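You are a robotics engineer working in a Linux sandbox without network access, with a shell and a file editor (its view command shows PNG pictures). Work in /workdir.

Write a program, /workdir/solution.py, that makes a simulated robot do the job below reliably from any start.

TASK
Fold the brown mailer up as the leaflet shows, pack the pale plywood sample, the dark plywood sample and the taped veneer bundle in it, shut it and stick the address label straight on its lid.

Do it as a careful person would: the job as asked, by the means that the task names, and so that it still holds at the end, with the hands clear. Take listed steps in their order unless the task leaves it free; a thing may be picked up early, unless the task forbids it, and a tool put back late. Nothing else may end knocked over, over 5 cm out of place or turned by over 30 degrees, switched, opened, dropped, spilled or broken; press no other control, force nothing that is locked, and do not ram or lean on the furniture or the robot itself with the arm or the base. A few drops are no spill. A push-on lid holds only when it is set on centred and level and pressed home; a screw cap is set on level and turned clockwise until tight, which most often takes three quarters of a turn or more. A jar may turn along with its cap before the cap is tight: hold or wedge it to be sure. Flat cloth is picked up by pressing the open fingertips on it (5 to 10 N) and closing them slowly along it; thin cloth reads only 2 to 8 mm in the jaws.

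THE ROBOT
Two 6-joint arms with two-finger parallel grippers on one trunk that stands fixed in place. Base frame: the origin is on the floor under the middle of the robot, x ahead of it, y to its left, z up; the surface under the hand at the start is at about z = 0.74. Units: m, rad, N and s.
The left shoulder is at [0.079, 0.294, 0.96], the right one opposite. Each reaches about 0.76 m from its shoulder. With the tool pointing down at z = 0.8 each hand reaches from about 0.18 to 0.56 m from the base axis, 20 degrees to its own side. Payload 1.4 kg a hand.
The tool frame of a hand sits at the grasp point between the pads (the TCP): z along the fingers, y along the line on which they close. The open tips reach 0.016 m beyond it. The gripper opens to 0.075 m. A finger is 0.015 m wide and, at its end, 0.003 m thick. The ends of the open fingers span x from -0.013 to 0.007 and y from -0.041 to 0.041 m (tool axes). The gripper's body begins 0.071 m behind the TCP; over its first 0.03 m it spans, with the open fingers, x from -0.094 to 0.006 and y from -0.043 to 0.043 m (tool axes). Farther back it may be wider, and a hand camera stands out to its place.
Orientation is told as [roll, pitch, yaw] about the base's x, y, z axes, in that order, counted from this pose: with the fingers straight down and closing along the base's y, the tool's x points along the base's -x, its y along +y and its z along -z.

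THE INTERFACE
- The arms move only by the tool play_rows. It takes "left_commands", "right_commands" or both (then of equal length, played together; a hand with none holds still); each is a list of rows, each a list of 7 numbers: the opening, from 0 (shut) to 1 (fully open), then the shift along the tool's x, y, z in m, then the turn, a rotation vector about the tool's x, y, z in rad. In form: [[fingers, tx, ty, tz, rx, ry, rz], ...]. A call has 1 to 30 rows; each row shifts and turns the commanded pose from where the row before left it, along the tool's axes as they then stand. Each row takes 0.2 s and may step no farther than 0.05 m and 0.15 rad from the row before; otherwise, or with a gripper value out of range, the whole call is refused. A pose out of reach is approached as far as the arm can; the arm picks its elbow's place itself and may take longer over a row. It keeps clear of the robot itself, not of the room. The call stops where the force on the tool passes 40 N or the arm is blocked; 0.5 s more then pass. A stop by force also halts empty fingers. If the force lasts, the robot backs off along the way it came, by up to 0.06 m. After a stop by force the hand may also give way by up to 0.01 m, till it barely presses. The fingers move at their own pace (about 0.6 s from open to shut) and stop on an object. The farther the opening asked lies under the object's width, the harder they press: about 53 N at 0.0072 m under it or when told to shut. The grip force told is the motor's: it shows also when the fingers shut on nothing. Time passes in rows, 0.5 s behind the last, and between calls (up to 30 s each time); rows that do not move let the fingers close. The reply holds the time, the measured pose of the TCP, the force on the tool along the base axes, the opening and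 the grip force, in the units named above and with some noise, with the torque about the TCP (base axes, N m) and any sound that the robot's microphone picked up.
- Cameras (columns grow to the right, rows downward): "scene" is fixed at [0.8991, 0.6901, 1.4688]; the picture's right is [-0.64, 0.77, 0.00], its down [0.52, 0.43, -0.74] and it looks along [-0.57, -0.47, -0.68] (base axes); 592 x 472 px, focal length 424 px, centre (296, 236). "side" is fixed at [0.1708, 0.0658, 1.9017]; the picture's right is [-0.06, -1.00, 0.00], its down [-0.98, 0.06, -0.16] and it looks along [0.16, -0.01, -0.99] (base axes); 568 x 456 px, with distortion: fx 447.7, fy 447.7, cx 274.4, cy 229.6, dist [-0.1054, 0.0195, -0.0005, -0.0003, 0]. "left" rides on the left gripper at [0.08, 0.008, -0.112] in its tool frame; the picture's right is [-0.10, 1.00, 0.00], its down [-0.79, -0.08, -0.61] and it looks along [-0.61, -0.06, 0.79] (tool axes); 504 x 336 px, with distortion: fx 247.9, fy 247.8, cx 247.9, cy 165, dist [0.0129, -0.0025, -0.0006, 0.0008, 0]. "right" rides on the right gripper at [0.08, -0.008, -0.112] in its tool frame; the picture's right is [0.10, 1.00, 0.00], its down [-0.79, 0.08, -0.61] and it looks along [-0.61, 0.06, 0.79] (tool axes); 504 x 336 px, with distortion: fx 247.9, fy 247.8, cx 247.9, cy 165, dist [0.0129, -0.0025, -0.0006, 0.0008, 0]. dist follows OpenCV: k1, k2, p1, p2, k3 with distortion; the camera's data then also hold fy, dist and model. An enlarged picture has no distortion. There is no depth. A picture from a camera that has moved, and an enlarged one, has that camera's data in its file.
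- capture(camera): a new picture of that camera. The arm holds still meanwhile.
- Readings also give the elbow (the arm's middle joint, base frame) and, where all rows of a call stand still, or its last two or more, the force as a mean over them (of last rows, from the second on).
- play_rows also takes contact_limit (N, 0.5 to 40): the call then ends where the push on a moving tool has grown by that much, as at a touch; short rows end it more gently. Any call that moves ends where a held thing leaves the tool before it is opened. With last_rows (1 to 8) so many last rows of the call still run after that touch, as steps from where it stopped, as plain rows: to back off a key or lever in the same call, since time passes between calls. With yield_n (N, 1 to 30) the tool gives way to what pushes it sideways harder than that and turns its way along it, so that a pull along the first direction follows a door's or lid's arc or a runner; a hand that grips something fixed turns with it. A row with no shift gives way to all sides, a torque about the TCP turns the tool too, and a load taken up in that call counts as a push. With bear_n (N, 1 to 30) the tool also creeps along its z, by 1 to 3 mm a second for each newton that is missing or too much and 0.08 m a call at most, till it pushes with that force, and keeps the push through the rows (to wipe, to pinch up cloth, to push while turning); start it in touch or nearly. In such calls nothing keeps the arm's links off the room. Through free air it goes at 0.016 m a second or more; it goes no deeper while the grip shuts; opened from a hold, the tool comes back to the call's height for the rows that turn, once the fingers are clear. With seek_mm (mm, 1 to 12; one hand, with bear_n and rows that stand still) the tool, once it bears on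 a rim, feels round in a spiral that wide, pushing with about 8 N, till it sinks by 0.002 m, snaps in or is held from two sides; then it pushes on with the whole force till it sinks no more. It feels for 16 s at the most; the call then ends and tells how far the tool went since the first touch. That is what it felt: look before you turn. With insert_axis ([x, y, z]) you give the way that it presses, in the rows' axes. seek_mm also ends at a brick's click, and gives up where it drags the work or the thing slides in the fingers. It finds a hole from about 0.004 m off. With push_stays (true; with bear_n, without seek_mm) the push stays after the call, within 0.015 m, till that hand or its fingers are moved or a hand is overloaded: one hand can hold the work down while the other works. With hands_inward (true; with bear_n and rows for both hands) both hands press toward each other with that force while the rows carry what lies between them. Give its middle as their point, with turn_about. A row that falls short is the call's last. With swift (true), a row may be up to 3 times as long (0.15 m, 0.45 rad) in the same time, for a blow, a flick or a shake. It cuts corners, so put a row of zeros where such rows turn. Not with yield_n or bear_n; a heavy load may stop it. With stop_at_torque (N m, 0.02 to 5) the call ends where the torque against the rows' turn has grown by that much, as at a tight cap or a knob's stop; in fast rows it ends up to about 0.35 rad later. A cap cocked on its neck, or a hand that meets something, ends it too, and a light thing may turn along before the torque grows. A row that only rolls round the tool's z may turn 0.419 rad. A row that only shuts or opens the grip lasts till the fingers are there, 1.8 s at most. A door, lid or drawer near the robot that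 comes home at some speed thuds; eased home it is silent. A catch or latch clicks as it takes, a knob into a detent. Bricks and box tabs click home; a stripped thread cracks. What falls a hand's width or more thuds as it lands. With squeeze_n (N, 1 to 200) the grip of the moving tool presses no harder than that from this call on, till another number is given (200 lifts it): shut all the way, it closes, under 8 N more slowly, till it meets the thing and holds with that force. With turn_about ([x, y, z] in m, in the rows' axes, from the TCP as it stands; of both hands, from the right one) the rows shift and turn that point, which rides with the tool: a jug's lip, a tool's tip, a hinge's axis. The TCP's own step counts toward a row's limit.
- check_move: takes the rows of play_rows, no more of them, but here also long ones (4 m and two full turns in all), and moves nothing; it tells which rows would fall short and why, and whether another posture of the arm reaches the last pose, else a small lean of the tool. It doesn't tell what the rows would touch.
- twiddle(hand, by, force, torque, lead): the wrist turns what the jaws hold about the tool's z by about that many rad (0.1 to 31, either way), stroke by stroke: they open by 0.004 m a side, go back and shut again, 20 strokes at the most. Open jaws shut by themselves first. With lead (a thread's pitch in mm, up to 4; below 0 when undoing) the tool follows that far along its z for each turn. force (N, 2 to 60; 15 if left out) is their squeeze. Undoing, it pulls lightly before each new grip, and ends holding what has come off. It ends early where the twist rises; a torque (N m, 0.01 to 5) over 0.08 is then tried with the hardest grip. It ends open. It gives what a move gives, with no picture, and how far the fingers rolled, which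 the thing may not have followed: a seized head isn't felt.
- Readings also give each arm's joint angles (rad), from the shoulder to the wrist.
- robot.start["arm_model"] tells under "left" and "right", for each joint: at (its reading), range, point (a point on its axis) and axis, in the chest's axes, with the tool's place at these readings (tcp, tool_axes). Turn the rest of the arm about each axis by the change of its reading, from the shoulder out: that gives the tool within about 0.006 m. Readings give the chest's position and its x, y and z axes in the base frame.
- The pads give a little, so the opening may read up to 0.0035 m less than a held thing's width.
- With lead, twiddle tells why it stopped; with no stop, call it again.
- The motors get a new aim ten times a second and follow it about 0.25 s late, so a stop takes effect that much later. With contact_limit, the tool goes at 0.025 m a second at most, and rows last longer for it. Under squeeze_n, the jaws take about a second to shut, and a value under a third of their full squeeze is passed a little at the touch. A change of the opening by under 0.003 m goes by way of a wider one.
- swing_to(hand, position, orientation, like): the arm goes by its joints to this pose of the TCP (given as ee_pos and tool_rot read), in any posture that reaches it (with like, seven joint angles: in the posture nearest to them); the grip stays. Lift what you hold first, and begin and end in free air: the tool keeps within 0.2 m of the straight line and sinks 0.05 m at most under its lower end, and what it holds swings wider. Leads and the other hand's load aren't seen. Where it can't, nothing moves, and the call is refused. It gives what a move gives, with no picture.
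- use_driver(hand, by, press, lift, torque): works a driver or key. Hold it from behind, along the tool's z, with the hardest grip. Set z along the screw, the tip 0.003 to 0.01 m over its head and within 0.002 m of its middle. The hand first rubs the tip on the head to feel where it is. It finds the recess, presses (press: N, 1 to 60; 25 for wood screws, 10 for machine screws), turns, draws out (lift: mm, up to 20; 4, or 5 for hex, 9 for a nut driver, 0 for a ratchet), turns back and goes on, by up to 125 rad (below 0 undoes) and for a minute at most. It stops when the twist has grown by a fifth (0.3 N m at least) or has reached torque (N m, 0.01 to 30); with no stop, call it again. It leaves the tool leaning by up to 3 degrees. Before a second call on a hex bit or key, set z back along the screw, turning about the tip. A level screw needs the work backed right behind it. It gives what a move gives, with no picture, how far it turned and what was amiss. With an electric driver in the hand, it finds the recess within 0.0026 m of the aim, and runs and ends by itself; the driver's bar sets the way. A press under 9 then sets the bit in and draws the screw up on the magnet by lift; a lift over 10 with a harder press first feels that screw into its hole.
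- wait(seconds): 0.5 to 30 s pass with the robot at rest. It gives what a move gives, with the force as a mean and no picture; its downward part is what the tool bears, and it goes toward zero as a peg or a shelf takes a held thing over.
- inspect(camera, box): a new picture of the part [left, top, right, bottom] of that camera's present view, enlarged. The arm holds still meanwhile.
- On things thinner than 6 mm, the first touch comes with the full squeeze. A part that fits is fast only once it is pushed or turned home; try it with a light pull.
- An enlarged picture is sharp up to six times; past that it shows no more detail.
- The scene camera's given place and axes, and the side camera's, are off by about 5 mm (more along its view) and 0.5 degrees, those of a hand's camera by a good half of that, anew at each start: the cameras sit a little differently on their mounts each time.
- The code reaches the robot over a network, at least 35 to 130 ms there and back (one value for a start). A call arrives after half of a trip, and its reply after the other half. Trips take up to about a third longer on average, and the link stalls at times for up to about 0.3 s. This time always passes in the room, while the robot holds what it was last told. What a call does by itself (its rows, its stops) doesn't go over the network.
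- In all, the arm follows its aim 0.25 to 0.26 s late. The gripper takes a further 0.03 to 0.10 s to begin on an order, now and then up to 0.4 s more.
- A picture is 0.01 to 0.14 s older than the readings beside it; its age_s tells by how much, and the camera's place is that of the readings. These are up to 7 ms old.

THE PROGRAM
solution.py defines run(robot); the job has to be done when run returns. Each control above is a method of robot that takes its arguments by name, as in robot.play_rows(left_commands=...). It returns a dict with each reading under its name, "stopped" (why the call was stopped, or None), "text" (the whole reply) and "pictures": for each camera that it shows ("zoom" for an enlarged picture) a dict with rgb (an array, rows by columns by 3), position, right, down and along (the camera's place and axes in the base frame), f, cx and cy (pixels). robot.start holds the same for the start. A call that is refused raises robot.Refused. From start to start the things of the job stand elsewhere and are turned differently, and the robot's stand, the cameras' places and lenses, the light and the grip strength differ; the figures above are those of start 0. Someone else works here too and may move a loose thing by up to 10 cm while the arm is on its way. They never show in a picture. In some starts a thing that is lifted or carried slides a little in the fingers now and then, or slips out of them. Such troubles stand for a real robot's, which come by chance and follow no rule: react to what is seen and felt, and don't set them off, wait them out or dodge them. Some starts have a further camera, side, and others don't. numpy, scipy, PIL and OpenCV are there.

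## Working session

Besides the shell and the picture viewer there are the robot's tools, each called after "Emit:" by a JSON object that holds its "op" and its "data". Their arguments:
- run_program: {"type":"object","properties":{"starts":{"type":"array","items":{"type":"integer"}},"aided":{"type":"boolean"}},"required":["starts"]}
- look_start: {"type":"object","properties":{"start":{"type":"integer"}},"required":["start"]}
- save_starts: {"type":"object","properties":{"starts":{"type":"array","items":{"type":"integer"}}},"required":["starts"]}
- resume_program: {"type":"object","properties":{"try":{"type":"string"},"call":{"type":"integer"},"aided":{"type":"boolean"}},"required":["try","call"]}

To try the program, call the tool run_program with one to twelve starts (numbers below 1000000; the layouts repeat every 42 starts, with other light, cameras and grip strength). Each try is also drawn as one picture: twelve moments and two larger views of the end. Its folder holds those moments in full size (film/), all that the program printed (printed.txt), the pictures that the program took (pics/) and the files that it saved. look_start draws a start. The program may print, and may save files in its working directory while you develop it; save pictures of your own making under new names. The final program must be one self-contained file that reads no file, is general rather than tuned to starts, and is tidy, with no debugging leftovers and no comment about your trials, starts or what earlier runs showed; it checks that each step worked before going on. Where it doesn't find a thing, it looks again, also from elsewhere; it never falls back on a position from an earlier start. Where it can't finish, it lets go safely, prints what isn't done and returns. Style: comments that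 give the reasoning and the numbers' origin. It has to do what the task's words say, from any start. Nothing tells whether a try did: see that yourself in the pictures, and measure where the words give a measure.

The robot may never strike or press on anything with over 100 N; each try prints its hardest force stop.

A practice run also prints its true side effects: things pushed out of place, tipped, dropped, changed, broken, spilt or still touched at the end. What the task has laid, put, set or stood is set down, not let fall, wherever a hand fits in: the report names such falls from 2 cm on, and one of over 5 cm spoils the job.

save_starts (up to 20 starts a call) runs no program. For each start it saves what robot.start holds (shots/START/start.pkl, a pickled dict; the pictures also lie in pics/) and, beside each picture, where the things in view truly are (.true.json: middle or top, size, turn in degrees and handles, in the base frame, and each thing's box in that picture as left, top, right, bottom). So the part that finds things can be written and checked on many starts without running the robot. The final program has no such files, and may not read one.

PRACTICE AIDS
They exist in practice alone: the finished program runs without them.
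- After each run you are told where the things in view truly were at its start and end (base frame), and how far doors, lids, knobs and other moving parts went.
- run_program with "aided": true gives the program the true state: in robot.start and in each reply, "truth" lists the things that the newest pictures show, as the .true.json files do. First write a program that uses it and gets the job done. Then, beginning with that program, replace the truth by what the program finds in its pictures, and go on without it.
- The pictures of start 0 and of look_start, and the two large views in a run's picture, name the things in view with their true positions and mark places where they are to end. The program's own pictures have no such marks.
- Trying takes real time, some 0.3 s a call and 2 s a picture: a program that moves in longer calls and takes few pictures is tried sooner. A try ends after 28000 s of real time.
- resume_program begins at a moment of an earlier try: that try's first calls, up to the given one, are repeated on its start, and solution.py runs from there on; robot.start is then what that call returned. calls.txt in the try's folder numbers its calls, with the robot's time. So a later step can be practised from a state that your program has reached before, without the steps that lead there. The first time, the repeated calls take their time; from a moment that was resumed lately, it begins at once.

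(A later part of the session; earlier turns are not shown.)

```bash
cd /workdir; cat src/ops.py src/x8.py
```

```text
STIFF={'fw':.45,'bw':.5,'l':.45,'tf':.43,'fe':.145,'be':.145,'ow':.3,'wt':.3,'iw':.3,'lw':.27}
def stiffness(n): return STIFF.get(n) or STIFF[n[1:]]
def moment(n,th,rest): return 1000*stiffness(n)*rad(max(0,min(th-rest,.36*th+10)))
def sprung(th): return max(0,.55*(th-10))
def bent(ang,**k): return dict(ang,**k)
class Hinge:
    """the crease of panel n, abreast of its point x, y"""
    def __init__(s,ang,n,x,y):
        parent,at,out,_=PANELS[n]; R,t=fold(ang)[parent]; s.r=(A([x,y])-at)@out; s.name=n; s.x,s.y=x,y
        s.c=R@[*(A([x,y])-s.r*A(out)),1.5]+t; s.e=R@[*out,0]; s.n=R[:,2]
    def out(s,th): return s.e*np.cos(rad(th))+s.n*np.sin(rad(th))
    def at(s,th,r,off): return s.c+r*s.out(th)-(off+1.5)*s.out(th+90)
    def polar(s,p,off):
        a,b=(p-s.c)@s.e,(p-s.c)@s.n; r=np.hypot(a,b); return (deg(np.arctan2(b,a)+np.arcsin(min(1,(off+1.5)/r)))+90)%360-90,r
def between(x,xs,Rs):
    u=np.interp(x,xs,range(len(xs))); i=min(int(u),len(xs)-2); return Rs[i]@expm((u-i)*logm(Rs[i].T@Rs[i+1]))
def hold(b,h,g,N=16):
    travel(b,h,g.but(p=g.p-45*g.R[:,2]),g.g); b.go({h:g.by(0,0,10)}); b.go({h:g.by(0,0,0)},v=6); b.go({h:g.but(F=-N*Z)},tag='hold')
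def unhold(b,h,far=45): g=b.goal(h).but(F=0*Z); b.go({h:[g,g.but(p=g.p-far*g.R[:,2])]})
def park(b,*hands):
    for h in hands or NAME: travel(b,h,AWAY)
def sweep(b,h,H,ths,Rs,offs,rest,step,most,goal,extra=0,lean=12,more=lambda th:0):
    aimed=None; th=ths[0]
    for i in range(24):
        th,r=H.polar(b.at(h),np.interp(th+step/2,ths,offs))
        if th>goal: break
        if aimed is not None:
            lag=aimed-th
            if extra>=most and lag>.8*asked: break
            extra=np.clip(extra+.017*most*(lag-2)*H.r/50,-.3*most,most)
        aimed=min(th+step,goal+4); asked=aimed-th; mid=(th+2*aimed)/3
        F=((moment(H.name,aimed,rest)+more(aimed))/H.r+extra)*(H.out(mid+90)-H.out(mid)*np.tan(rad(lean*np.clip((r-H.r)/5+1,0,1.6))))
        b.go({h:G(H.at(aimed,r+np.clip(H.r-r,-3,3),np.interp(aimed,ths,offs)),between(aimed,ths,Rs),0,F)},v=8,tag=f'{H.name}{th:.0f}r{r:.0f}x{extra:.0f}')
    return th,extra
ALONE=143
class Push:
    """a fold by one finger tip at the panel's point x, y: the way in, the sweep from first to goal, and the way back out"""
    def __init__(s,b,n,x,y,first,goal,enter,leave,also=(),along=lambda th,held:{}):
        s.H=Hinge(b.ang,n,x,y); s.wall=n in('fw','bw'); s.k=len(enter); mid=min(goal,ALONE) if s.wall else goal
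        s.ths=np.linspace(first,mid,int((mid-first)/24)+2); s.held=s.k+len(s.ths) if goal>mid else 99; s.mid=mid
        if goal>mid: s.ths=np.r_[s.ths,np.linspace(mid,goal,3)[1:]]
        ears=lambda a:{k+n[0]+'e':min(a,b.ang[k+n[0]+'e']) for k in'rl'} if s.wall else {}; low=lambda th:-min(85,max(0,th-141)*4)
        s.after=bent(b.ang,**{n:max(sprung(goal),b.ang[n])},**ears(-sprung(-low(goal))))
        at=lambda th,gap,held,a:Contact(n,x,y,bent(b.ang,**{n:th},**along(th,held),**ears(a)),gap,also,most=np.interp(th,[60,110],[30,13]) if also else 13); back=np.linspace(goal,s.after[n],4)[1:]
        out=lambda th,gap:at(th,gap,goal==mid,min(low(th),-sprung(-low(goal))))
        s.stages=enter+[at(th,0,th<=mid,low(th)) for th in s.ths]+[out(th,2) for th in back[:-1]]+[out(back[-1],10)]+leave(s.after)
def plan_push(b,pushes,near):
    best=(np.inf,)
    for p in pushes: best=team(b,p.stages,lambda P:near(P,p),best,p.held)
    if len(best)==1: return None
    return *best,[p for p in pushes if p.stages is best[3]][0]
def push(b,pushes,near,step=14,most=7,dwell=0):
    plan=plan_push(b,pushes,near)
    if not plan: raise Short('no plan')
    cost,h,g,stages,goals,p=plan; n=p.H.name; rest=b.ang[n]; j=p.k+len(p.ths); log('plan',n,round(cost,1),NAME[h],p.H.x,'hold',g.p,g.R[:,2].round(1),g.g)
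    travel(b,h,goals[0],0); hold(b,-h,g)
    for s,e in zip(stages[1:p.k+1],goals[1:]):
        if e.p[2]<9 and not isinstance(s,Contact): b.exact(h,e,1.5,v=15,tag='in')
        else: b.go({h:e.but(F=s.n*moment(n,s.ang[n],rest)/norm(e.p-p.H.c)) if isinstance(s,Contact) else e},v=10 if isinstance(s,Contact) else 20,tag='in')
    arc=p.H,p.ths,[e.R for e in goals[p.k:j]],[s.off(e.R[None])[0] for s,e in zip(stages[p.k:j],goals[p.k:])],rest
    th,extra=sweep(b,h,*arc,step,most,p.mid)
    if p.held<99:
        unhold(b,-h,110); park(b,-h); b.show('alone'); sweep(b,h,*arc,8,14,p.ths[-1],extra,more=lambda th:np.interp(th,[141,152],[0,300]))
    b.zoom('scene',p.H.c,400); b.show('top')
    while dwell>0: b.last=b.r.wait(seconds=min(30,dwell)); dwell-=30
    b.go({h:goals[j:]},v=18,tag='out')
    if p.held==99: unhold(b,-h)
def front_pushes(b,goal=140):
    r=b.ang['fw']; a=bent(b.ang,fw=max(r,14))
    return [Push(b,'fw',x,-116,max(r+8,32),goal,[Stage([x,-142,60],b.ang),Stage([x,-138,8],b.ang),Stage([x,-119,6.5+max(0,r-20)*.6],a,{'fw':12})],
                 lambda e:[Stage([x,-105,100],e)]) for x in(45,-45)]
def back_pushes(b,goal=140,x=80,give=.5):
    r=b.ang['bw']; out=[]
    for s,n in((1,'r'),(-1,'l')):
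        lid=('l',n+'lw',n+'be'); P=lambda ang,x,y,z:on(ang,'bw',s*x,y,z); soft={k:60 for k in('bw',*lid)}
        enter=[Stage(P(b.ang,200,160,30),b.ang),Stage(P(b.ang,165,150,-14),b.ang),Stage(P(b.ang,125,140,-22),b.ang,soft),Stage(P(bent(b.ang,bw=max(r,48)),98,126,-24),bent(b.ang,bw=max(r,48)),soft)]
        out.append(Push(b,'bw',s*x,116,max(r,62),goal,enter,lambda e:[Stage(P(e,130,136,-22),e,soft),Stage(P(e,190,140,-20),e)],lid,lambda th,held:{'l':b.ang['l']-give*max(0,th-110)*held}))
    return out
def ear_pushes(b,n,goal=165):
    s=1 if n[0]=='r' else -1; k=1 if n[1]=='b' else -1; r=b.ang[n]; out=[]
    for x,y in((150,88),(151,98)):
        H=Hinge(b.ang,n,s*x,k*y); clear=lambda e:Stage(H.at(e[n],H.r+12,28)+45*Z,e)
        out.append(Push(b,n,s*x,k*y,r,goal,[clear(b.ang),Contact(n,s*x,k*y,b.ang,16)],lambda e:[clear(e)]))
    return out
def near_hinge(P,p):
    d=P-p.H.c; return (np.abs(d@np.cross(p.H.e,p.H.n))/50)**2+norm(d[:,:2],axis=1)/40
def pinch_goals(c,out,cam,reach,beta,least,rest,lead):
    ax=np.cross(out,Z); R0=frame(-Z*np.cos(rad(beta))-cam*np.sin(rad(beta)),cam); t0=max(least,rest-lead); span=reach*np.cos(rad(rest-max(t0,0)))+4.5; low=2.7+5*np.sin(rad(abs(beta)))
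    def pose(t,o,F=0): return G(c-4.5*out+low*Z,rot(ax,t)@R0,o,-F*Z,TIP-Y*np.sign(R0[:,1]@out)*(o/2+1.2))
    return pose,t0,span,rot(ax,rest)@Z
def plan_pinch(b,n,spots,lean=26,lead=20,low=-2.4):
    rest=b.ang[n]; best=(np.inf,); tilts=np.arange(0,61,6)
    for c,out,reach,touch in spots:
        for h in NAME:
            for cam in(np.cross(out,Z),np.cross(Z,out)):
                for beta in(lean-6,lean,lean+6):
                    pose,t0,span,up=pinch_goals(A(c,float),out,cam,reach,beta,low,rest,lead); worst=0
                    for t in [t0,*tilts[tilts>t0]]:
                        g=pose(t,span); cost=rate(b,h,g.p[None],g.R[None],span,bent(b.ang,**{n:max(t,rest)}),touch,g.pt)[2][0]; worst=max(worst,cost)
                        if worst==np.inf: break
                        total=worst+(60-t)/5+((beta-lean)/6)**2
                        if t>=max(24,rest+12) and total<best[0]: best=total,h,pose,t0,span,up,out,t,beta
    return best
def pinch(b,n,spots,squeeze=12,press=16,pull=3,most=60,**k):
    """lifts panel n: one finger stands just inside the crease, the other grips the free edge, and the hand tilts about the first"""
    best=plan_pinch(b,n,spots,**k)
    if len(best)==1: raise Short('no pinch')
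    total,h,pose,t0,span,up,out,top,beta=best; top=min(top,most); log('pinch',n,round(total,1),NAME[h],'top',top,'beta',beta,pose(0,0).p,pose(0,0).R[:,0]); a=b.arm[h]; rest=b.ang[n]
    o=min(75,span+8); g=pose(t0,o).by(*-2*out); travel(b,h,g.by(*(35+rest*.5)*up),o); F=-press*Z-pull*out
    b.go({h:g.by(*(12+rest*.6)*up)}); b.exact(h,g.by(0,0,4),v=5); b.go({h:g.but(F=-7*Z)},rows=2)
    b.go({h:pose(t0,span-2,7)},rows=2,squeeze_n=squeeze,tag='shut')
    b.go({h:pose(t0,span-2,press)}); b.go({h:pose(t0,span-10).but(F=F)}); o=a.opening
    for t in np.linspace(t0,top,int((top-t0)/11)+2)[1:]:
        b.go({h:pose(t,o).but(g=span-14,F=F)},w=.035,tag='tilt')
        if a.opening<span-12.5: break
    back=max(t0,.64*(t-16)-8); b.go({h:pose(back,o,press).but(g=span-14)},w=.09); g=pose(back,min(75,o+5))
    b.go({h:[g.but(F=-3*Z),g.but(p=g.p-50*g.R[:,2])]},v=20,tag='off',squeeze_n=200)
def back_spots(b): x=116+min(b.ang['bw'],30)/4; return [([s*x,61.5,0],Y,60.6,{n+k:45 for k in('be','ow','lw')}) for s,n in((1,'r'),(-1,'l'))]
def front_spots(b): return [([x,-61.5,0],-Y,64,{'fw':45,'base':20}) for x in(50,-50)]
def moved(b,pose): c=copy.copy(b); c.set(*pose); return c
def drag(b,x,y,yaw,N=11,v=12,gain=1.2):
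    """one hand presses the base with open fingers and slides the mailer to a new pose"""
    P0=A([*b.c[:2],b.yaw]); P1=P0+gain*(A([x,y,yaw])-P0); n=int(max(norm((P1-P0)[:2])/25,abs(yaw-b.yaw)/6))+1; P=np.linspace(P0,P1,n+1); best=(np.inf,)
    R=np.tile(LEANS[56],(3,1,1)); p=np.repeat([[0,0,4.5],[40,0,4.5],[-40,0,4.5]],len(LEANS[56]),0)
    for h in NAME:
        qs,_,costs=zip(*[rate(moved(b,pose),h,p,R,72,b.ang,{'base':20}) for pose in np.linspace(P0,P1,5)])
        c=np.max(costs,0)+(1+R[:,2,2])*10+np.abs(p[:,0])/40+np.where(np.ptp(qs,axis=0)[:,5]>3,np.inf,0); i=c.argmin()
        if c[i]<best[0]: best=c[i],h,G(p[i],R[i],72)
    if len(best)==1: raise Short('no drag')
    m,h,g=best; log('drag',m,h,g.p,g.R[:,2]); hold(b,h,g,N); M=A([rot(Z,a) for a in P[:,2]])
    W=(np.c_[P[:,:2],np.full(n+1,TABLE)]+M@g.p-b.c)@b.M; d=np.gradient(W,axis=0); d/=np.maximum(norm(d,axis=1),8)[:,None]
    path=[G(w,b.M.T@m@g.R,g.g,-N*Z+.33*N*u) for w,m,u in zip(W,M,d)]; b.go({h:path+[path[-1].but(F=-N*Z)]},v=v,w=v/200,tag='drag'); unhold(b,h); b.box()
def side_spots(b,n): s=1 if n=='r' else -1; return [([s*173.1,0,0],s*X,62.7,{n+k:45 for k in('ow','wt','iw')})]
def roll_stages(b,n):
    """the side flap is raised and rolled in by the inner finger, 45 mm from the inner wall's crease; the outer finger comes to back the outer wall"""
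    s=1 if n=='r' else -1; ways=[(beta,cam,y) for beta in(0,10,20,30,40) for cam in(-1,1) for y in(0,-12,12)]; like=A([(beta/30)**2+abs(y)/24 for beta,_,y in ways])
    touch={n+k:70 for k in('ow','wt','iw','fe','be')}; rest=b.ang[n+'wt']+b.ang[n+'iw']; stages=[]
    def add(x,z,t,o,ang,F=(0,0)):
        goals=[]
        for beta,cam,y in ways:
            R=rot(Y,s*t)@rot(X,beta)@frame(-Z,cam*Y); goals.append(G([s*x,y,z],R,o,[s*F[0],0,F[1]],TIP-Y*np.sign(s*R[0,1])*o/2))
        stages.append(Posed(goals,ang,touch,like/10))
    x,_,z=on(b.ang,n+'iw',s*235.8,0,0)*[s,1,1]; z=max(6.5,z-16); add(x+28,z+45,50,0,b.ang); add(x+18,z+2,55,0,b.ang); add(x-9,z,55,0,b.ang)
    for ow,roll,r,t,o,f in((15,rest,50,55,0,1.5),(35,rest+6,48,55,0,2),(60,max(rest+10,35),46,52,0,2.5),(80,45,45,42,0,3),(90,58,45,26,0,3.5),(90,62,45,24,62,3.5),(90,90,45,17,61,4),(90,118,45,6,52,4),(90,145,43,0,36,3)):
        if ow<b.ang[n+'ow']: continue
        ang=bent(b.ang,**{n+'ow':ow,n+'wt':roll/2,n+'iw':roll/2},**({'fw':90,'bw':90} if roll>80 else {})); R,t0=fold(ang)[n+'iw']; p=R@[s*(173.1+r),0,-1.5]+t0
        F=f*R[:,2]*[s,1,1] if roll<80 else f*A([-.7,0,-.7]); add(s*p[0],p[2],t,o,ang,F[::2])
    done=bent(ang,**{n+'wt':90,n+'iw':90}); add(91,24,0,18,done,(-1,-2)); add(88,85,0,24,done)
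    return stages
def roll(b,n):
    stages=roll_stages(b,n); s=1 if n=='r' else -1; plan=team(b,stages,lambda P:norm((P-[-10*s,0,0])[:,:2]*[1,2],axis=1)/40+np.where(s*P[:,0]>15,np.inf,0))
    if len(plan)==1: raise Short('no plan')
    cost,h,g,_,goals=plan; log('plan roll',n,round(cost,1),NAME[h],goals[-1].p,goals[-1].R[:,2],goals[-1].R[:,0],'hold',g.p,g.R[:,2].round(1),g.g)
    travel(b,h,goals[0],0); hold(b,-h,g); b.go({h:goals[1]},v=15); b.go({h:goals[2]},v=6,tag='under',squeeze_n=25)
    for i,e in enumerate(goals[3:-1]):
        b.go({h:e},v=8,w=.07,tag=f'roll{i}')
        if e.g>40: b.r.capture(camera=NAME[-h])
    b.grip(h,0,hold=3); b.show('shut'); b.r.capture(camera=NAME[-h]); b.go({h:e.but(F=0*Z)}); b.go({h:goals[-1]},v=20,squeeze_n=200,tag='up'); unhold(b,-h); b.show('done')
def carry(b,x,y,yaw):
    """one hand takes the front wall from above and slides the mailer to a new pose"""
    P=np.linspace([*b.c[:2],b.yaw],[x,y,yaw],int(max(norm(b.c[:2]-[x,y])/25,abs(yaw-b.yaw)/6))+2); Rw,t=fold(b.ang)['fw']; up=-Rw[:,1]; touch={'fw':60}
    goals=[G(Rw@[u,-103,1.5]+t,rot(Rw[:,2],beta)@frame(-up,cam*X),26) for u in(30,-30) for beta in range(-40,41,10) for cam in(1,-1)]; best=(np.inf,)
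    for h in NAME:
        p=A([g.p for g in goals]); R=A([g.R for g in goals]); c=rate(b,h,p+45*up,R,26,b.ang,touch)[2]+np.abs(R[:,:,2]@X)
        c=c+np.max([rate(moved(b,pose),h,p,R,26,b.ang,touch)[2] for pose in P[np.linspace(0,len(P)-1,5).astype(int)]],0)
        if c.min()<best[0]: best=c.min(),h,goals[c.argmin()]
    if len(best)==1: raise Short('no carry')
    c,h,g=best; log('carry',c,h,g.p,g.R[:,2]); travel(b,h,g.by(*50*up),g.g); b.go({h:g},v=12); b.grip(h,0,hold=3,squeeze_n=30); b.show('held')
    path=[G((moved(b,pose).c+rot(Z,pose[2])@g.p-b.c)@b.M,b.M.T@rot(Z,pose[2])@g.R) for pose in P]; b.go({h:path},v=15,w=.07,tag='carry')
    b.grip(h,g.g,squeeze_n=200); e=path[-1].but(g=g.g); b.go({h:e.by(*50*(e.R@g.R.T@up))},v=20,tag='up'); b.box()
def cheapest(b,h,ways,like,touch):
    """ways[k][i] is the goal of way k at moment i; gives the cost of each way"""
    cost=A(like,float)
    for goals,t in zip(zip(*ways),touch): cost=cost+rate(b,h,A([g.p+g.R@(TIP-g.pt) for g in goals]),A([g.R for g in goals]),goals[0].g,b.ang,t)[2]
    return cost
def transfer(b,n,places,z=0):
    """takes sample n across its width and sets it down at the best of these places (pose and cost), z above the table"""
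    grips=[(G([u,0,4+5*abs(np.sin(rad(beta)))],rot(Y,beta)@frame(-Z,cam*X),72),(beta/30)**2+abs(u)/15) for beta in range(-45,46,9) for cam in(1,-1) for u in(0,-14,14)]
    ways=[]; like=[]
    for g,c in grips:
        for pose,k in places:
            for turn in(0,180):
                take=b.into(g,b.things[n]); put=b.into(g,(*pose[:2],pose[2]+turn)).by(0,0,z,g=56)
                ways.append([take,take.by(0,0,50),take.by(0,0,95),put.by(0,0,95-z),put.by(0,0,35),put]); like.append(c+k)
    cost,h,way=min(((c.min(),h,ways[c.argmin()]) for h in NAME for c in[cheapest(b,h,ways,like,[{n:40,'table':15}]*3+[{n:40,'table':15,'base':15}]*3)]),key=lambda e:e[0])
    if cost==np.inf: raise Short('no transfer')
    take,above,high,over,_,put=way; log('transfer',n,round(cost,1),NAME[h],take.p,take.R[:,2],put.p); travel(b,h,above,72); b.go({h:take},v=15,tag='at')
    b.grip(h,40,hold=3,squeeze_n=30); b.show('held'); b.go({h:high.but(g=40)},v=25); del b.blocks[n]; travel(b,h,over,load=58)
    b.go({h:put.by(0,0,25,g=40)},v=25); b.go({h:put.but(g=40,F=-2*Z)},v=6,tag='down'); b.grip(h,58,squeeze_n=200); b.go({h:over.but(g=58)},v=25,tag='up')
def label_grips():
    return [(G([0,-32,0],rot(Z,az)@aim(tilt,90,roll),36),((tilt-65)/15)**2+(az/25)**2) for tilt in(45,55,65,75,85) for az in(0,-20,20,-40,40) for roll in(90,-90)]
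def take_label(b,place,z):
    ways=[]; like=[]
    for g,c in label_grips():
        take=b.into(g,b.things['label']).by(0,0,75); put=b.into(g,place).by(0,0,z+3,g=0); back=-take.R[:,2]*[1,1,0]
        ways.append([take.by(*35*back),take,take.by(*30*back+50*Z,g=0),put.by(0,0,50),put]); like.append(c)
    c=cheapest(b,RIGHT,ways,like,[{'feeder':20}]*3+[{'base':20,'l':20}]*2); log('label',c.min(),ways[c.argmin()][1].R[:,2])
    if c.min()==np.inf: raise Short('no label')
    return ways[c.argmin()]
def lift(b,n,spots,want,**k):
    for i in range(7):
        b.box()
        if b.ang[n]>want: return
        try: pinch(b,n,spots(b),low=(-2.4,-3.3,-1.6)[i%3],**k)
        except Short as e:
            log('retry',e)
            if not isinstance(e,Stopped): raise
            for h in NAME:
                if b.at(h)[2]<30: g=b.goal(h); b.go({h:g.by(0,0,60,g=75)},squeeze_n=200)
def look(b):
    for c in('side','scene'):
        if c in b.cams or c=='scene': b.zoom(c,(0,0,60),520)
    b.box(); log('ANG',{k:round(v) for k,v in b.ang.items() if abs(v)>2})
def clear_away(b):
    for n,places in(('pale',[((420,440,0),0)]),('dark',[((540,540,30),0)]),('taped',[((280,-540,0),0)])):
        x,y,_=b.things[n]
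        if abs(y)<300: transfer(b,n,places); park(b); b.zoom('scene',(0,0,0),1500); b.box()
def sides(b):
    for n,y in(('r',50),('l',-50)):
        carry(b,425,y,-90) if b.ang['fw']>40 else 0; park(b); look(b)
        roll(b,n); park(b); look(b)
def edges(b):
    for n in'rl': lift(b,n+'iw',lambda b:side_spots(b,n),13,most=48); park(b)
def clamp_scan(b):
    h=RIGHT; a=b.arm[h]; beta=(0,13,26)[VAR%3]; trials=[(x,S,t0,N) for x in(114,126) for S in(14,35) for t0,N in((0,5),(-1.5,5),(0,10))]
    for k,(x,S,t0,N) in enumerate(trials+[(116,25,0,7)]):
      try:
        b.box(); R0=frame(-Z*np.cos(rad(beta))-X*np.sin(rad(beta)),X); low=5*np.sin(rad(beta))
        P=lambda t,o,F=0,y=64.6,z=.5:G([x,y,z+low],rot(X,t)@R0,o,-F*Z,TIP-Y*np.sign(R0[1,1])*(o/2+1.2))
        travel(b,h,P(t0,68,0,59,25),68); b.go({h:P(t0,68,0,59,14)}); b.exact(h,P(t0,68,0,59,7),v=5); d=b.at(h,a.pt)-b.goal(h,a.pt).p; b.go({h:P(t0,68,N,59,2.7)},rows=2); z0=b.at(h,a.pt)
        b.go({h:P(t0,56,N)},rows=3,squeeze_n=S); b.go({h:P(t0,56,N).but(g=44)},hold=2); o=a.opening; z1=b.at(h,P(0,56).pt); r=[]
        for t in((6,13) if k<len(trials) else(10,20,30,40,50,58)): b.go({h:P(t,56,5).but(g=44)},w=.04); r+=[f"{b.ang['bw']:.0f},{b.ang['rbe']:.0f}/{a.opening:.0f}"]
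        if k==len(trials): b.zoom('scene',(100,90,20),300); b.go({h:P(20,56,4).but(g=44)},w=.09); g=P(20,66); b.go({h:g}); b.go({h:g.by(0,0,50)}); r+=[b.ang['bw']]
        else:
            b.go({h:P(t0,56,3).but(g=44)},w=.09); b.go({h:P(t0,56,0,z=14).but(g=44)},v=5); r+=[f"up {b.th['brown mailer']['centre'][2]*1000-741:.0f},{b.ang['rbe']:.0f}/{a.opening:.0f}"]; b.go({h:P(t0,56,0,z=3).but(g=44)},v=5)
            g=P(t0,56,0,z=3).but(g=61); b.go({h:[g,g.by(0,0,20)]},v=20,squeeze_n=200)
        log('T',x,S,t0,N,'d',d.round(),'A',z0[1:].round(),'>',z1[1:].round(),'o',round(o),*r)
      except Short as e:
        log('T',x,S,t0,N,e); b.go({h:b.goal(h).by(0,0,30,g=75)},squeeze_n=200)
def law(b):
    lift(b,'fw',front_spots,11); park(b)
    for goal,dwell in((90,0),(90,0),(90,60),(90,0),(138,0),(138,0),(138,60),(100,0)):
        b.box(); push(b,front_pushes(b,goal),near_hinge,dwell=dwell); b.zoom('scene',(0,-90,30),300); r=b.ang['fw']; b.last=b.r.wait(seconds=15); b.truth(); log('LAW',goal,dwell,r,b.ang['fw'])
def run(robot):
    b=Rig(robot)
    try:
        survey(b)
        if START%42!=33: drag(b,370,0,b.yaw,gain=1.3); park(b); return clamp_scan(b)
        if VAR==0: return law(b)
        goal=(0,168,158,176)[VAR]; clear_away(b); drag(b,410,20,b.yaw,gain=1.4); park(b)
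        lift(b,'bw',back_spots,26); park(b); b.box()
        push(b,back_pushes(b,goal),near_hinge); park(b); look(b)
        lift(b,'fw',front_spots,11); park(b); b.box()
        push(b,front_pushes(b,goal),near_hinge); park(b); look(b)
        carry(b,430,0,-90); park(b); look(b); edges(b)
        for n in('rbe','rfe','lbe','lfe'): b.box(); push(b,ear_pushes(b,n,160 if VAR==3 else 150),near_hinge,25,3); park(b); look(b)
        sides(b)
    except Short as e: log('FAIL',e); look(b)
```

```bash
cd /workdir/runs; for s in 75 ; do echo == $s; cut -c1-170 048_start$s/log.txt | tail -45; done; for s in 37 79 125; do echo == $s; grep "^T" 048_start$s/log.txt | cut -c1-150; done
```

```text
== 75
transfer pale 0.0 left [-215.7  -96.7    4. ] [ 0.  0. -1.] [-404.5 -185.3    4. ]
at 7.8 L[-215 -98 3] d[1 -1 -1] F[0 -2 1] o72 box[0 0 1]0/0 
held 10.4 L[-215 -98 2] d[0 -1 -2] F[-1 -1 2] o47 R[369 40 299] d[-2 -1 0] F[0 -2 -1] o75 
down 18.1 L[-404 -188 2] d[1 -2 -2] F[2 0 4] o47 
up 20.4 L[-405 -187 97] d[0 -1 -1] F[0 0 0] o59 
drag 0.0 -1 [0.  0.  4.5] [ 0.  0. -1.]
hold 30.5 L[2 0 6] d[2 0 1] F[1 0 12] o72 
drag 32.7 L[-4 -56 6] d[9 6 2] F[0 3 11] o72 box[-6 -37 2]0/0 
pinch bw 0.0 right top 60 beta 26 [116.   57.    4.9] [ 0.9  0.  -0.4]
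shut 51.0 R[116 60 6] d[0 3 2] F[-1 2 6] o65 box[1 1 2]0/0 
tilt 55.1 R[115 59 8] d[-1 2 3] F[-1 4 13] o61 box[0 2 2]0/0 bw=9 rbe=7
tilt 56.9 R[115 57 6] d[-1 0 1] F[-1 4 9] o52 box[0 1 2]0/0 bw=0 rbe=1
off 60.3 R[138 63 53] d[0 4 3] F[-1 2 0] o68 box[1 4 2]0/0 
pinch bw 0.0 right top 60 beta 26 [116.   57.    4.9] [ 0.9  0.  -0.4]
shut 68.4 R[117 62 6] d[1 5 1] F[-1 1 7] o63 box[1 0 2]0/0 
tilt 71.9 R[117 61 7] d[1 4 2] F[-1 4 14] o60 box[1 1 2]0/0 bw=8 rbe=7
tilt 73.6 R[116 63 6] d[0 6 2] F[-3 5 9] o55 bw=15 rbe=13
tilt 75.4 R[116 61 6] d[0 4 1] F[-1 4 10] o55 box[1 0 1]0/0 bw=25
tilt 77.2 R[117 58 6] d[1 1 0] F[1 2 13] o55 box[1 -2 1]0/0 bw=35
tilt 79.0 R[117 58 5] d[1 1 0] F[1 2 11] o55 box[1 -2 2]0/0 bw=46
tilt 80.7 R[116 58 4] d[0 1 0] F[2 0 15] o55 bw=56
off 84.8 R[140 46 50] d[2 5 3] F[0 -1 0] o65 box[2 3 23]-1/20 bw=20 rbe=-0
pinch bw 0.0 right top 60 beta 26 [120.9  57.    4.9] [ 0.9  0.  -0.4]
shut 90.7 R[121 57 6] d[-1 -1 1] F[0 1 10] o61 box[0 -4 2]0/0 bw=15
tilt 95.2 R[120 58 7] d[-1 1 2] F[1 3 16] o54 bw=26
tilt 97.0 R[119 57 6] d[-2 0 1] F[0 2 13] o53 bw=36 rbe=-3
tilt 98.9 R[120 57 6] d[-1 0 1] F[1 1 12] o52 box[0 -4 1]0/0 bw=46
tilt 100.7 R[119 58 6] d[-1 0 0] F[1 2 13] o52 box[0 -4 2]0/0 bw=56 rbe=-6
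tilt 102.3 R[118 58 5] d[-3 1 0] F[1 3 13] o52 box[0 -4 2]0/1 bw=66 rbe=-9
tilt 104.0 R[121 57 4] d[0 0 -1] F[-1 4 13] o51 box[0 -4 4]0/1 bw=75
off 108.0 R[143 42 45] d[0 0 -1] F[-2 2 -2] o62 box[2 -9 2]2/0 bw=28 rbe=-1
   no pose left 4
   no pose left 4
   no pose right 4
plan bw 17.0 right 80 hold [ 66.  -44.    4.5] [ 0.4  0.6 -0.7] 0
   !! left hand out of reach, approached as far as the arm can: row 3 (row 3: the arm would meet the robot's body; short by 0.007 m and 0.017 rad)
hold 124.5 L[71 -42 6] d[5 2 2] F[-1 0 10] box[0 0 1]0/0 
FAIL short
ANG {'bw': 28}
== 37
T 114 14 0 5 d [-1.  0. -3.] A [59.  4.] > [65.  5.] o 44 0,-0/44 0,-0/44 up 1,-0/44
T 114 14 -1.5 5 d [ 0. -0. -1.] A [61.  5.] > [69.  5.] o 46 0,0/46 0,-0/44 up 1,0/45
T 114 14 0 10 d [ 1. -2. -1.] A [58.  5.] > [63.  5.] o 44 0,-0/44 0,-0/44 up 1,-0/44
T 114 35 0 5 d [ 1. -1. -2.] A [62.  4.] > [64.  4.] o 44 0,-0/44 0,-0/44 up 0,0/44
T 114 35 -1.5 5 stopped
T 114 35 0 10 d [ 1. -0. -3.] A [58.  5.] > [64.  5.] o 45 0,-0/44 0,-0/44 up 0,0/44
T 126 14 0 5 d [0. 1. 0.] A [62.  4.] > [66.  5.] o 46 0,-0/46 0,-0/46 up 0,-0/44
T 126 14 -1.5 5 d [ 1.  0. -0.] A [59.  4.] > [65.  5.] o 55 6,3/55 0,-0/45 up 1,-0/45
T 126 14 0 10 d [ 1. -1. -3.] A [58.  5.] > [62.  5.] o 45 0,-0/44 0,-0/45 up 0,-0/45
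T 126 35 0 5 d [ 0. -0.  2.] A [59.  5.] > [66.  5.] o 44 0,-0/44 0,-0/44 up 1,-0/44
T 126 35 -1.5 5 d [-1. -0. -0.] A [61.  5.] > [68.  5.] o 45 0,-0/44 0,-0/44 up 1,0/44
T 126 35 0 10 d [-1.  0. -1.] A [61.  5.] > [65.  5.] o 44 0,-0/43 0,-0/43 up 1,-0/43
T 116 25 0 7 d [0. 0. 0.] A [60.  5.] > [66.  5.] o 44 0,-0/44 0,-0/44 0,-0/43 0,-0/43 0,-0/44 0,0/43 0.0
== 79
T 114 14 0 5 d [ 1.  0. -3.] A [59.  5.] > [66.  6.] o 44 0,-0/44 0,-0/44 up 0,-0/44
T 114 14 -1.5 5 d [-0. -0. -0.] A [60.  5.] > [69.  5.] o 45 0,-0/45 0,-0/45 up 1,-0/45
T 114 14 0 10 d [ 0. -1. -3.] A [58.  6.] > [65.  6.] o 46 0,-0/46 0,-0/45 up 0,-0/45
T 114 35 0 5 d [ 0. -0. -1.] A [59.  5.] > [65.  5.] o 44 0,-0/44 0,-0/43 up 1,-0/43
T 114 35 -1.5 5 d [ 1.  0. -1.] A [60.  5.] > [69.  6.] o 44 0,-0/44 0,-0/44 up 1,0/44
T 114 35 0 10 d [ 0.  0. -0.] A [60.  6.] > [67.  6.] o 55 0,0/44 0,0/44 up 1,0/44
T 126 14 0 5 d [ 1. -5. -3.] A [55.  5.] > [64.  6.] o 54 0,-0/46 0,-0/44 up 1,-0/44
T 126 14 -1.5 5 d [ 1.  0. -0.] A [60.  6.] > [66.  5.] o 54 0,-0/44 0,-0/43 up 1,-0/44
T 126 14 0 10 d [ 1. -1. -3.] A [58.  6.] > [64.  6.] o 44 0,-0/44 0,-0/44 up 1,-0/44
T 126 35 0 5 d [-0. -1. -1.] A [59.  6.] > [64.  4.] o 54 6,-0/54 0,-0/44 up 1,-0/44
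T 126 35 -1.5 5 d [ 0. -1. -3.] A [58.  5.] > [69.  6.] o 44 0,-0/44 0,-0/44 up 1,-0/44
T 126 35 0 10 d [ 1. -1. -3.] A [58.  6.] > [64.  6.] o 55 0,-0/43 0,-0/43 up 1,-0/43
T 116 25 0 7 d [ 1. -1. -1.] A [60.  6.] > [66.  6.] o 44 0,-0/44 0,-0/44 0,-0/44 0,-0/44 0,-0/44 0,0/44 -0.0
== 125
T 114 14 0 5 d [-0.  1. -1.] A [59.  6.] > [68.  7.] o 48 0,-0/43 0,-0/43 up 0,-0/44
T 114 14 -1.5 5 d [-2. -1. -0.] A [57.  6.] > [64.  6.] o 55 6,4/55 12,4/55 up 0,0/44
T 114 14 0 10 d [1. 2. 0.] A [59.  6.] > [66.  6.] o 45 0,-0/44 0,-0/44 up 1,-0/44
T 114 35 0 5 d [ 1.  1. -2.] A [59.  6.] > [66.  6.] o 44 0,-0/44 0,-0/44 up 0,-0/44
T 114 35 -1.5 5 d [ 1. -0. -1.] A [59.  6.] > [69.  7.] o 44 0,-0/44 0,-0/44 up 0,-0/43
T 114 35 0 10 d [-0. -2. -2.] A [58.  7.] > [64.  5.] o 55 5,-0/55 12,-1/55 up 10,-3/55
T 126 14 0 5 d [ 1. -1. -1.] A [60.  7.] > [65.  6.] o 54 0,0/45 0,-0/44 up 1,-0/44
T 126 14 -1.5 5 d [ 1. -2. -2.] A [57.  7.] > [66.  7.] o 54 6,3/54 13,2/54 up 9,2/55
T 126 14 0 10 d [-0. -2. -2.] A [57.  6.] > [64.  6.] o 44 0,-0/44 0,-0/44 up 1,-0/44
T 126 35 0 5 d [-0. -1. -2.] A [60.  6.] > [66.  5.] o 54 0,0/44 0,1/44 up 1,-0/44
T 126 35 -1.5 5 d [ 1.  0. -2.] A [57.  7.] > [65.  6.] o 54 7,0/54 13,0/54 up 1,1/44
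T 126 35 0 10 d [ 1. -1. -1.] A [58.  6.] > [66.  6.] o 54 5,-0/54 12,-1/54 up 8,-2/54
T 116 25 0 7 d [ 1. -2. -2.] A [57.  5.] > [59.  5.] o 54 9,-0/54 19,-0/54 29,-1/54 40,-2/54 51,-2/54 59,-3/54 21.0
```

```bash
cd /workdir/runs; echo == 117; cut -c1-150 048_start117/log.txt | head -60; echo == 33; cut -c1-150 048_start33/log.txt | head -70
```

```text
== 117
transfer pale 0.0 left [-215.7  -96.7    4. ] [ 0.  0. -1.] [-404.5 -185.3    4. ]
at 8.0 L[-214 -98 3] d[2 -1 -1] F[0 0 1] o72 box[0 0 1]0/0 
held 10.8 L[-214 -96 2] d[2 0 -2] F[0 0 1] o47 R[370 41 298] d[1 0 -1] F[0 -2 -1] o75 
down 18.9 L[-403 -187 3] d[2 -2 -1] F[1 0 2] o47 
up 21.4 L[-404 -187 98] d[1 -1 -1] F[0 0 -1] o58 
drag 0.0 -1 [0.  0.  4.5] [ 0.  0. -1.]
hold 31.6 L[4 1 6] d[4 1 1] F[0 0 13] o72 
drag 33.8 L[-4 -56 6] d[9 6 2] F[1 4 11] o72 box[-6 -37 1]-1/0 
pinch bw 0.0 right top 60 beta 26 [116.   57.    4.9] [ 0.9  0.  -0.4]
shut 52.5 R[115 60 6] d[-1 3 2] F[-1 4 6] o65 box[0 1 2]1/0 
tilt 57.3 R[115 59 7] d[-1 2 2] F[0 4 13] o63 box[-1 2 2]1/0 bw=8 rbe=8
tilt 59.0 R[115 55 5] d[-1 -2 0] F[-1 4 10] o51 box[0 1 2]0/0 bw=0 rbe=0
off 62.4 R[138 62 54] d[0 3 4] F[-2 2 -1] o68 box[1 5 2]1/0 
pinch bw 0.0 right top 60 beta 26 [116.   57.    4.9] [ 0.9  0.  -0.4]
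shut 70.3 R[117 61 6] d[1 4 2] F[-1 0 7] o65 box[1 0 2]0/0 
tilt 74.7 R[116 60 7] d[0 3 2] F[-3 4 13] o60 box[1 1 2]0/0 bw=8 rbe=7
tilt 77.0 R[117 57 6] d[1 0 1] F[-2 2 10] o51 bw=1 rbe=1
off 80.4 R[140 62 54] d[2 3 4] F[-1 2 -1] o66 box[2 3 2]0/0 
pinch bw 0.0 right top 60 beta 26 [116.   57.    4.9] [ 0.9  0.  -0.4]
shut 88.1 R[119 58 6] d[3 1 2] F[-1 2 5] o66 box[0 1 2]0/0 
tilt 92.7 R[118 57 8] d[2 0 3] F[-1 4 15] o64 bw=8 rbe=7
tilt 94.9 R[118 52 5] d[2 -5 1] F[-1 2 12] o51 box[0 0 2]0/0 bw=0 rbe=2
off 98.1 R[139 57 54] d[1 -1 5] F[0 0 -1] o69 box[2 3 2]1/0 
pinch bw 0.0 right top 60 beta 26 [116.   57.    4.9] [ 0.9  0.  -0.4]
shut 104.7 R[116 60 6] d[0 4 2] F[-2 3 6] o63 box[0 1 2]1/0 
tilt 108.8 R[116 61 7] d[0 4 2] F[0 4 14] o60 bw=9 rbe=9
tilt 110.6 R[115 59 5] d[-1 2 1] F[-1 2 11] o52 bw=0 rbe=1
off 114.0 R[141 61 48] d[3 3 -1] F[-2 2 -2] o67 box[2 3 2]1/0 
pinch bw 0.0 right top 60 beta 26 [116.   57.    4.9] [ 0.9  0.  -0.4]
shut 121.8 R[116 62 6] d[0 5 2] F[-1 2 6] o64 box[0 1 2]1/0 
tilt 125.4 R[115 61 8] d[-1 4 3] F[-1 5 13] o61 bw=9 rbe=7
tilt 127.7 R[116 57 6] d[0 0 1] F[-1 4 10] o51 box[0 0 2]0/0 bw=1 rbe=1
off 131.1 R[137 62 54] d[-1 3 4] F[-1 1 0] o65 box[2 3 2]1/0 
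pinch bw 0.0 right top 60 beta 26 [116.   57.    4.9] [ 0.9  0.  -0.4]
shut 139.3 R[117 57 6] d[0 0 2] F[-2 1 5] o65 box[0 0 2]0/0 
tilt 144.0 R[117 57 8] d[1 0 3] F[-1 3 14] o62 box[0 1 2]0/0 bw=9 rbe=7
tilt 145.8 R[116 54 6] d[0 -3 1] F[-1 2 11] o53 box[0 0 2]0/0 bw=1 rbe=1
tilt 148.1 R[116 54 4] d[0 -3 -1] F[-1 3 8] o51 
off 151.7 R[138 59 53] d[0 2 4] F[-1 -1 0] o68 box[0 -1 2]0/0 
pinch bw 0.0 right top 60 beta 26 [116.   57.    4.9] [ 0.9  0.  -0.4]
shut 159.8 R[117 59 6] d[1 2 1] F[-2 2 3] o64 box[0 1 2]0/0 
tilt 164.3 R[116 61 8] d[0 4 3] F[-1 5 12] o59 bw=9 rbe=8
tilt 166.6 R[116 58 6] d[0 1 1] F[-1 4 9] o51 box[0 0 2]0/0 bw=0 rbe=2
off 170.0 R[141 61 53] d[3 2 4] F[-2 2 0] o65 box[1 1 2]0/0 
   no pose left 1
   no pose right 1
   no pose left 1
   no pose right 1
FAIL no plan
ANG {}
== 33
pinch fw 1.6 right top 60 beta 32 [ 50.  -57.    5.3] [ 0.8  0.  -0.5]
shut 13.1 R[52 -58 7] d[3 1 2] F[2 -2 9] o67 box[-1 -1 2]0/0 
tilt 17.2 R[52 -57 8] d[2 0 3] F[2 -6 18] o64 box[-1 -1 1]0/0 fw=10
tilt 19.0 R[53 -52 6] d[3 5 1] F[0 -5 16] o54 box[-1 -1 2]0/0 fw=0
off 22.4 R[75 -55 53] d[-1 5 5] F[-1 0 0] o71 box[1 -5 2]0/0 
pinch fw 1.3 right top 60 beta 32 [ 50.  -57.    5.3] [ 0.8  0.  -0.5]
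shut 30.4 R[52 -62 7] d[3 -4 1] F[3 -3 9] o68 box[0 -2 2]0/0 
   !! stopped in row 1 (right hand): the force on the tool passed its limit at 40 N (the readings are from after the stop); the commanded pose is now 
 32.9 R[52 -96 5] d[0 0 0] F[0 0 0] o64 box[-3 -1 2]-1/0 
   q [ 42.  31. 124.  -2.  77. -30.]
tilt 36.1 R[52 -62 8] d[2 -5 2] F[2 -6 20] o61 box[-2 -2 2]-1/0 fw=10
tilt 37.9 R[52 -61 7] d[2 -4 2] F[2 -5 20] o61 box[-2 -2 1]-1/0 fw=20
tilt 39.7 R[54 -59 4] d[4 -2 -1] F[1 -4 17] o54 box[-2 -2 2]-1/0 fw=4
off 43.3 R[81 -61 45] d[5 -3 -3] F[-3 0 -1] o66 box[-2 -2 2]0/0 
pinch fw 1.3 right top 60 beta 32 [ 50.  -57.    5.3] [ 0.8  0.  -0.5]
shut 52.5 R[52 -57 7] d[3 1 2] F[2 -2 12] o69 box[0 0 2]-1/0 
tilt 57.1 R[52 -56 8] d[2 1 3] F[3 -5 18] o65 box[0 0 1]-1/0 fw=15
tilt 59.4 R[52 -55 8] d[2 2 3] F[0 -4 18] o64 fw=26
tilt 61.4 R[52 -58 6] d[2 -1 1] F[2 -6 18] o59 fw=36
tilt 63.2 R[53 -58 6] d[3 -1 0] F[2 -5 17] o59 fw=46
tilt 65.0 R[53 -57 5] d[3 0 0] F[2 -5 17] o59 fw=56
tilt 67.0 R[53 -58 4] d[3 -1 -1] F[1 -2 17] o59 fw=66
off 71.2 R[75 -43 46] d[-1 1 1] F[-1 1 -1] o71 box[0 0 2]-1/0 fw=26
plan fw 4.2 left 45 hold [44.  44.   4.5] [-0.1 -0.2 -1. ] 56
hold 92.9 R[51 39 8] d[7 -5 4] F[4 -3 20] o55 box[0 0 2]0/0 
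in 94.3 L[45 -139 6] d[-1 0 -2] F[0 -1 0] 
in 98.5 L[44 -119 13] d[0 -1 3] F[-1 -1 1] 
in 99.5 L[46 -110 33] d[0 2 7] F[0 -2 -3] box[0 0 3]0/1 fw=36
fw39r58x0 100.6 L[45 -92 53] d[0 6 11] F[2 -3 -6] box[0 0 4]0/3 bw=3 fw=56
fw65r60x-2 102.0 L[45 -82 58] d[0 -5 0] F[0 -5 -2] box[0 0 4]0/2 fw=69
fw74r60x-1 103.0 L[46 -71 60] d[1 -4 1] F[0 -5 1] fw=81
fw85r59x-1 103.8 L[45 -65 59] d[0 -3 1] F[1 -5 1] box[0 0 3]0/2 fw=89
```

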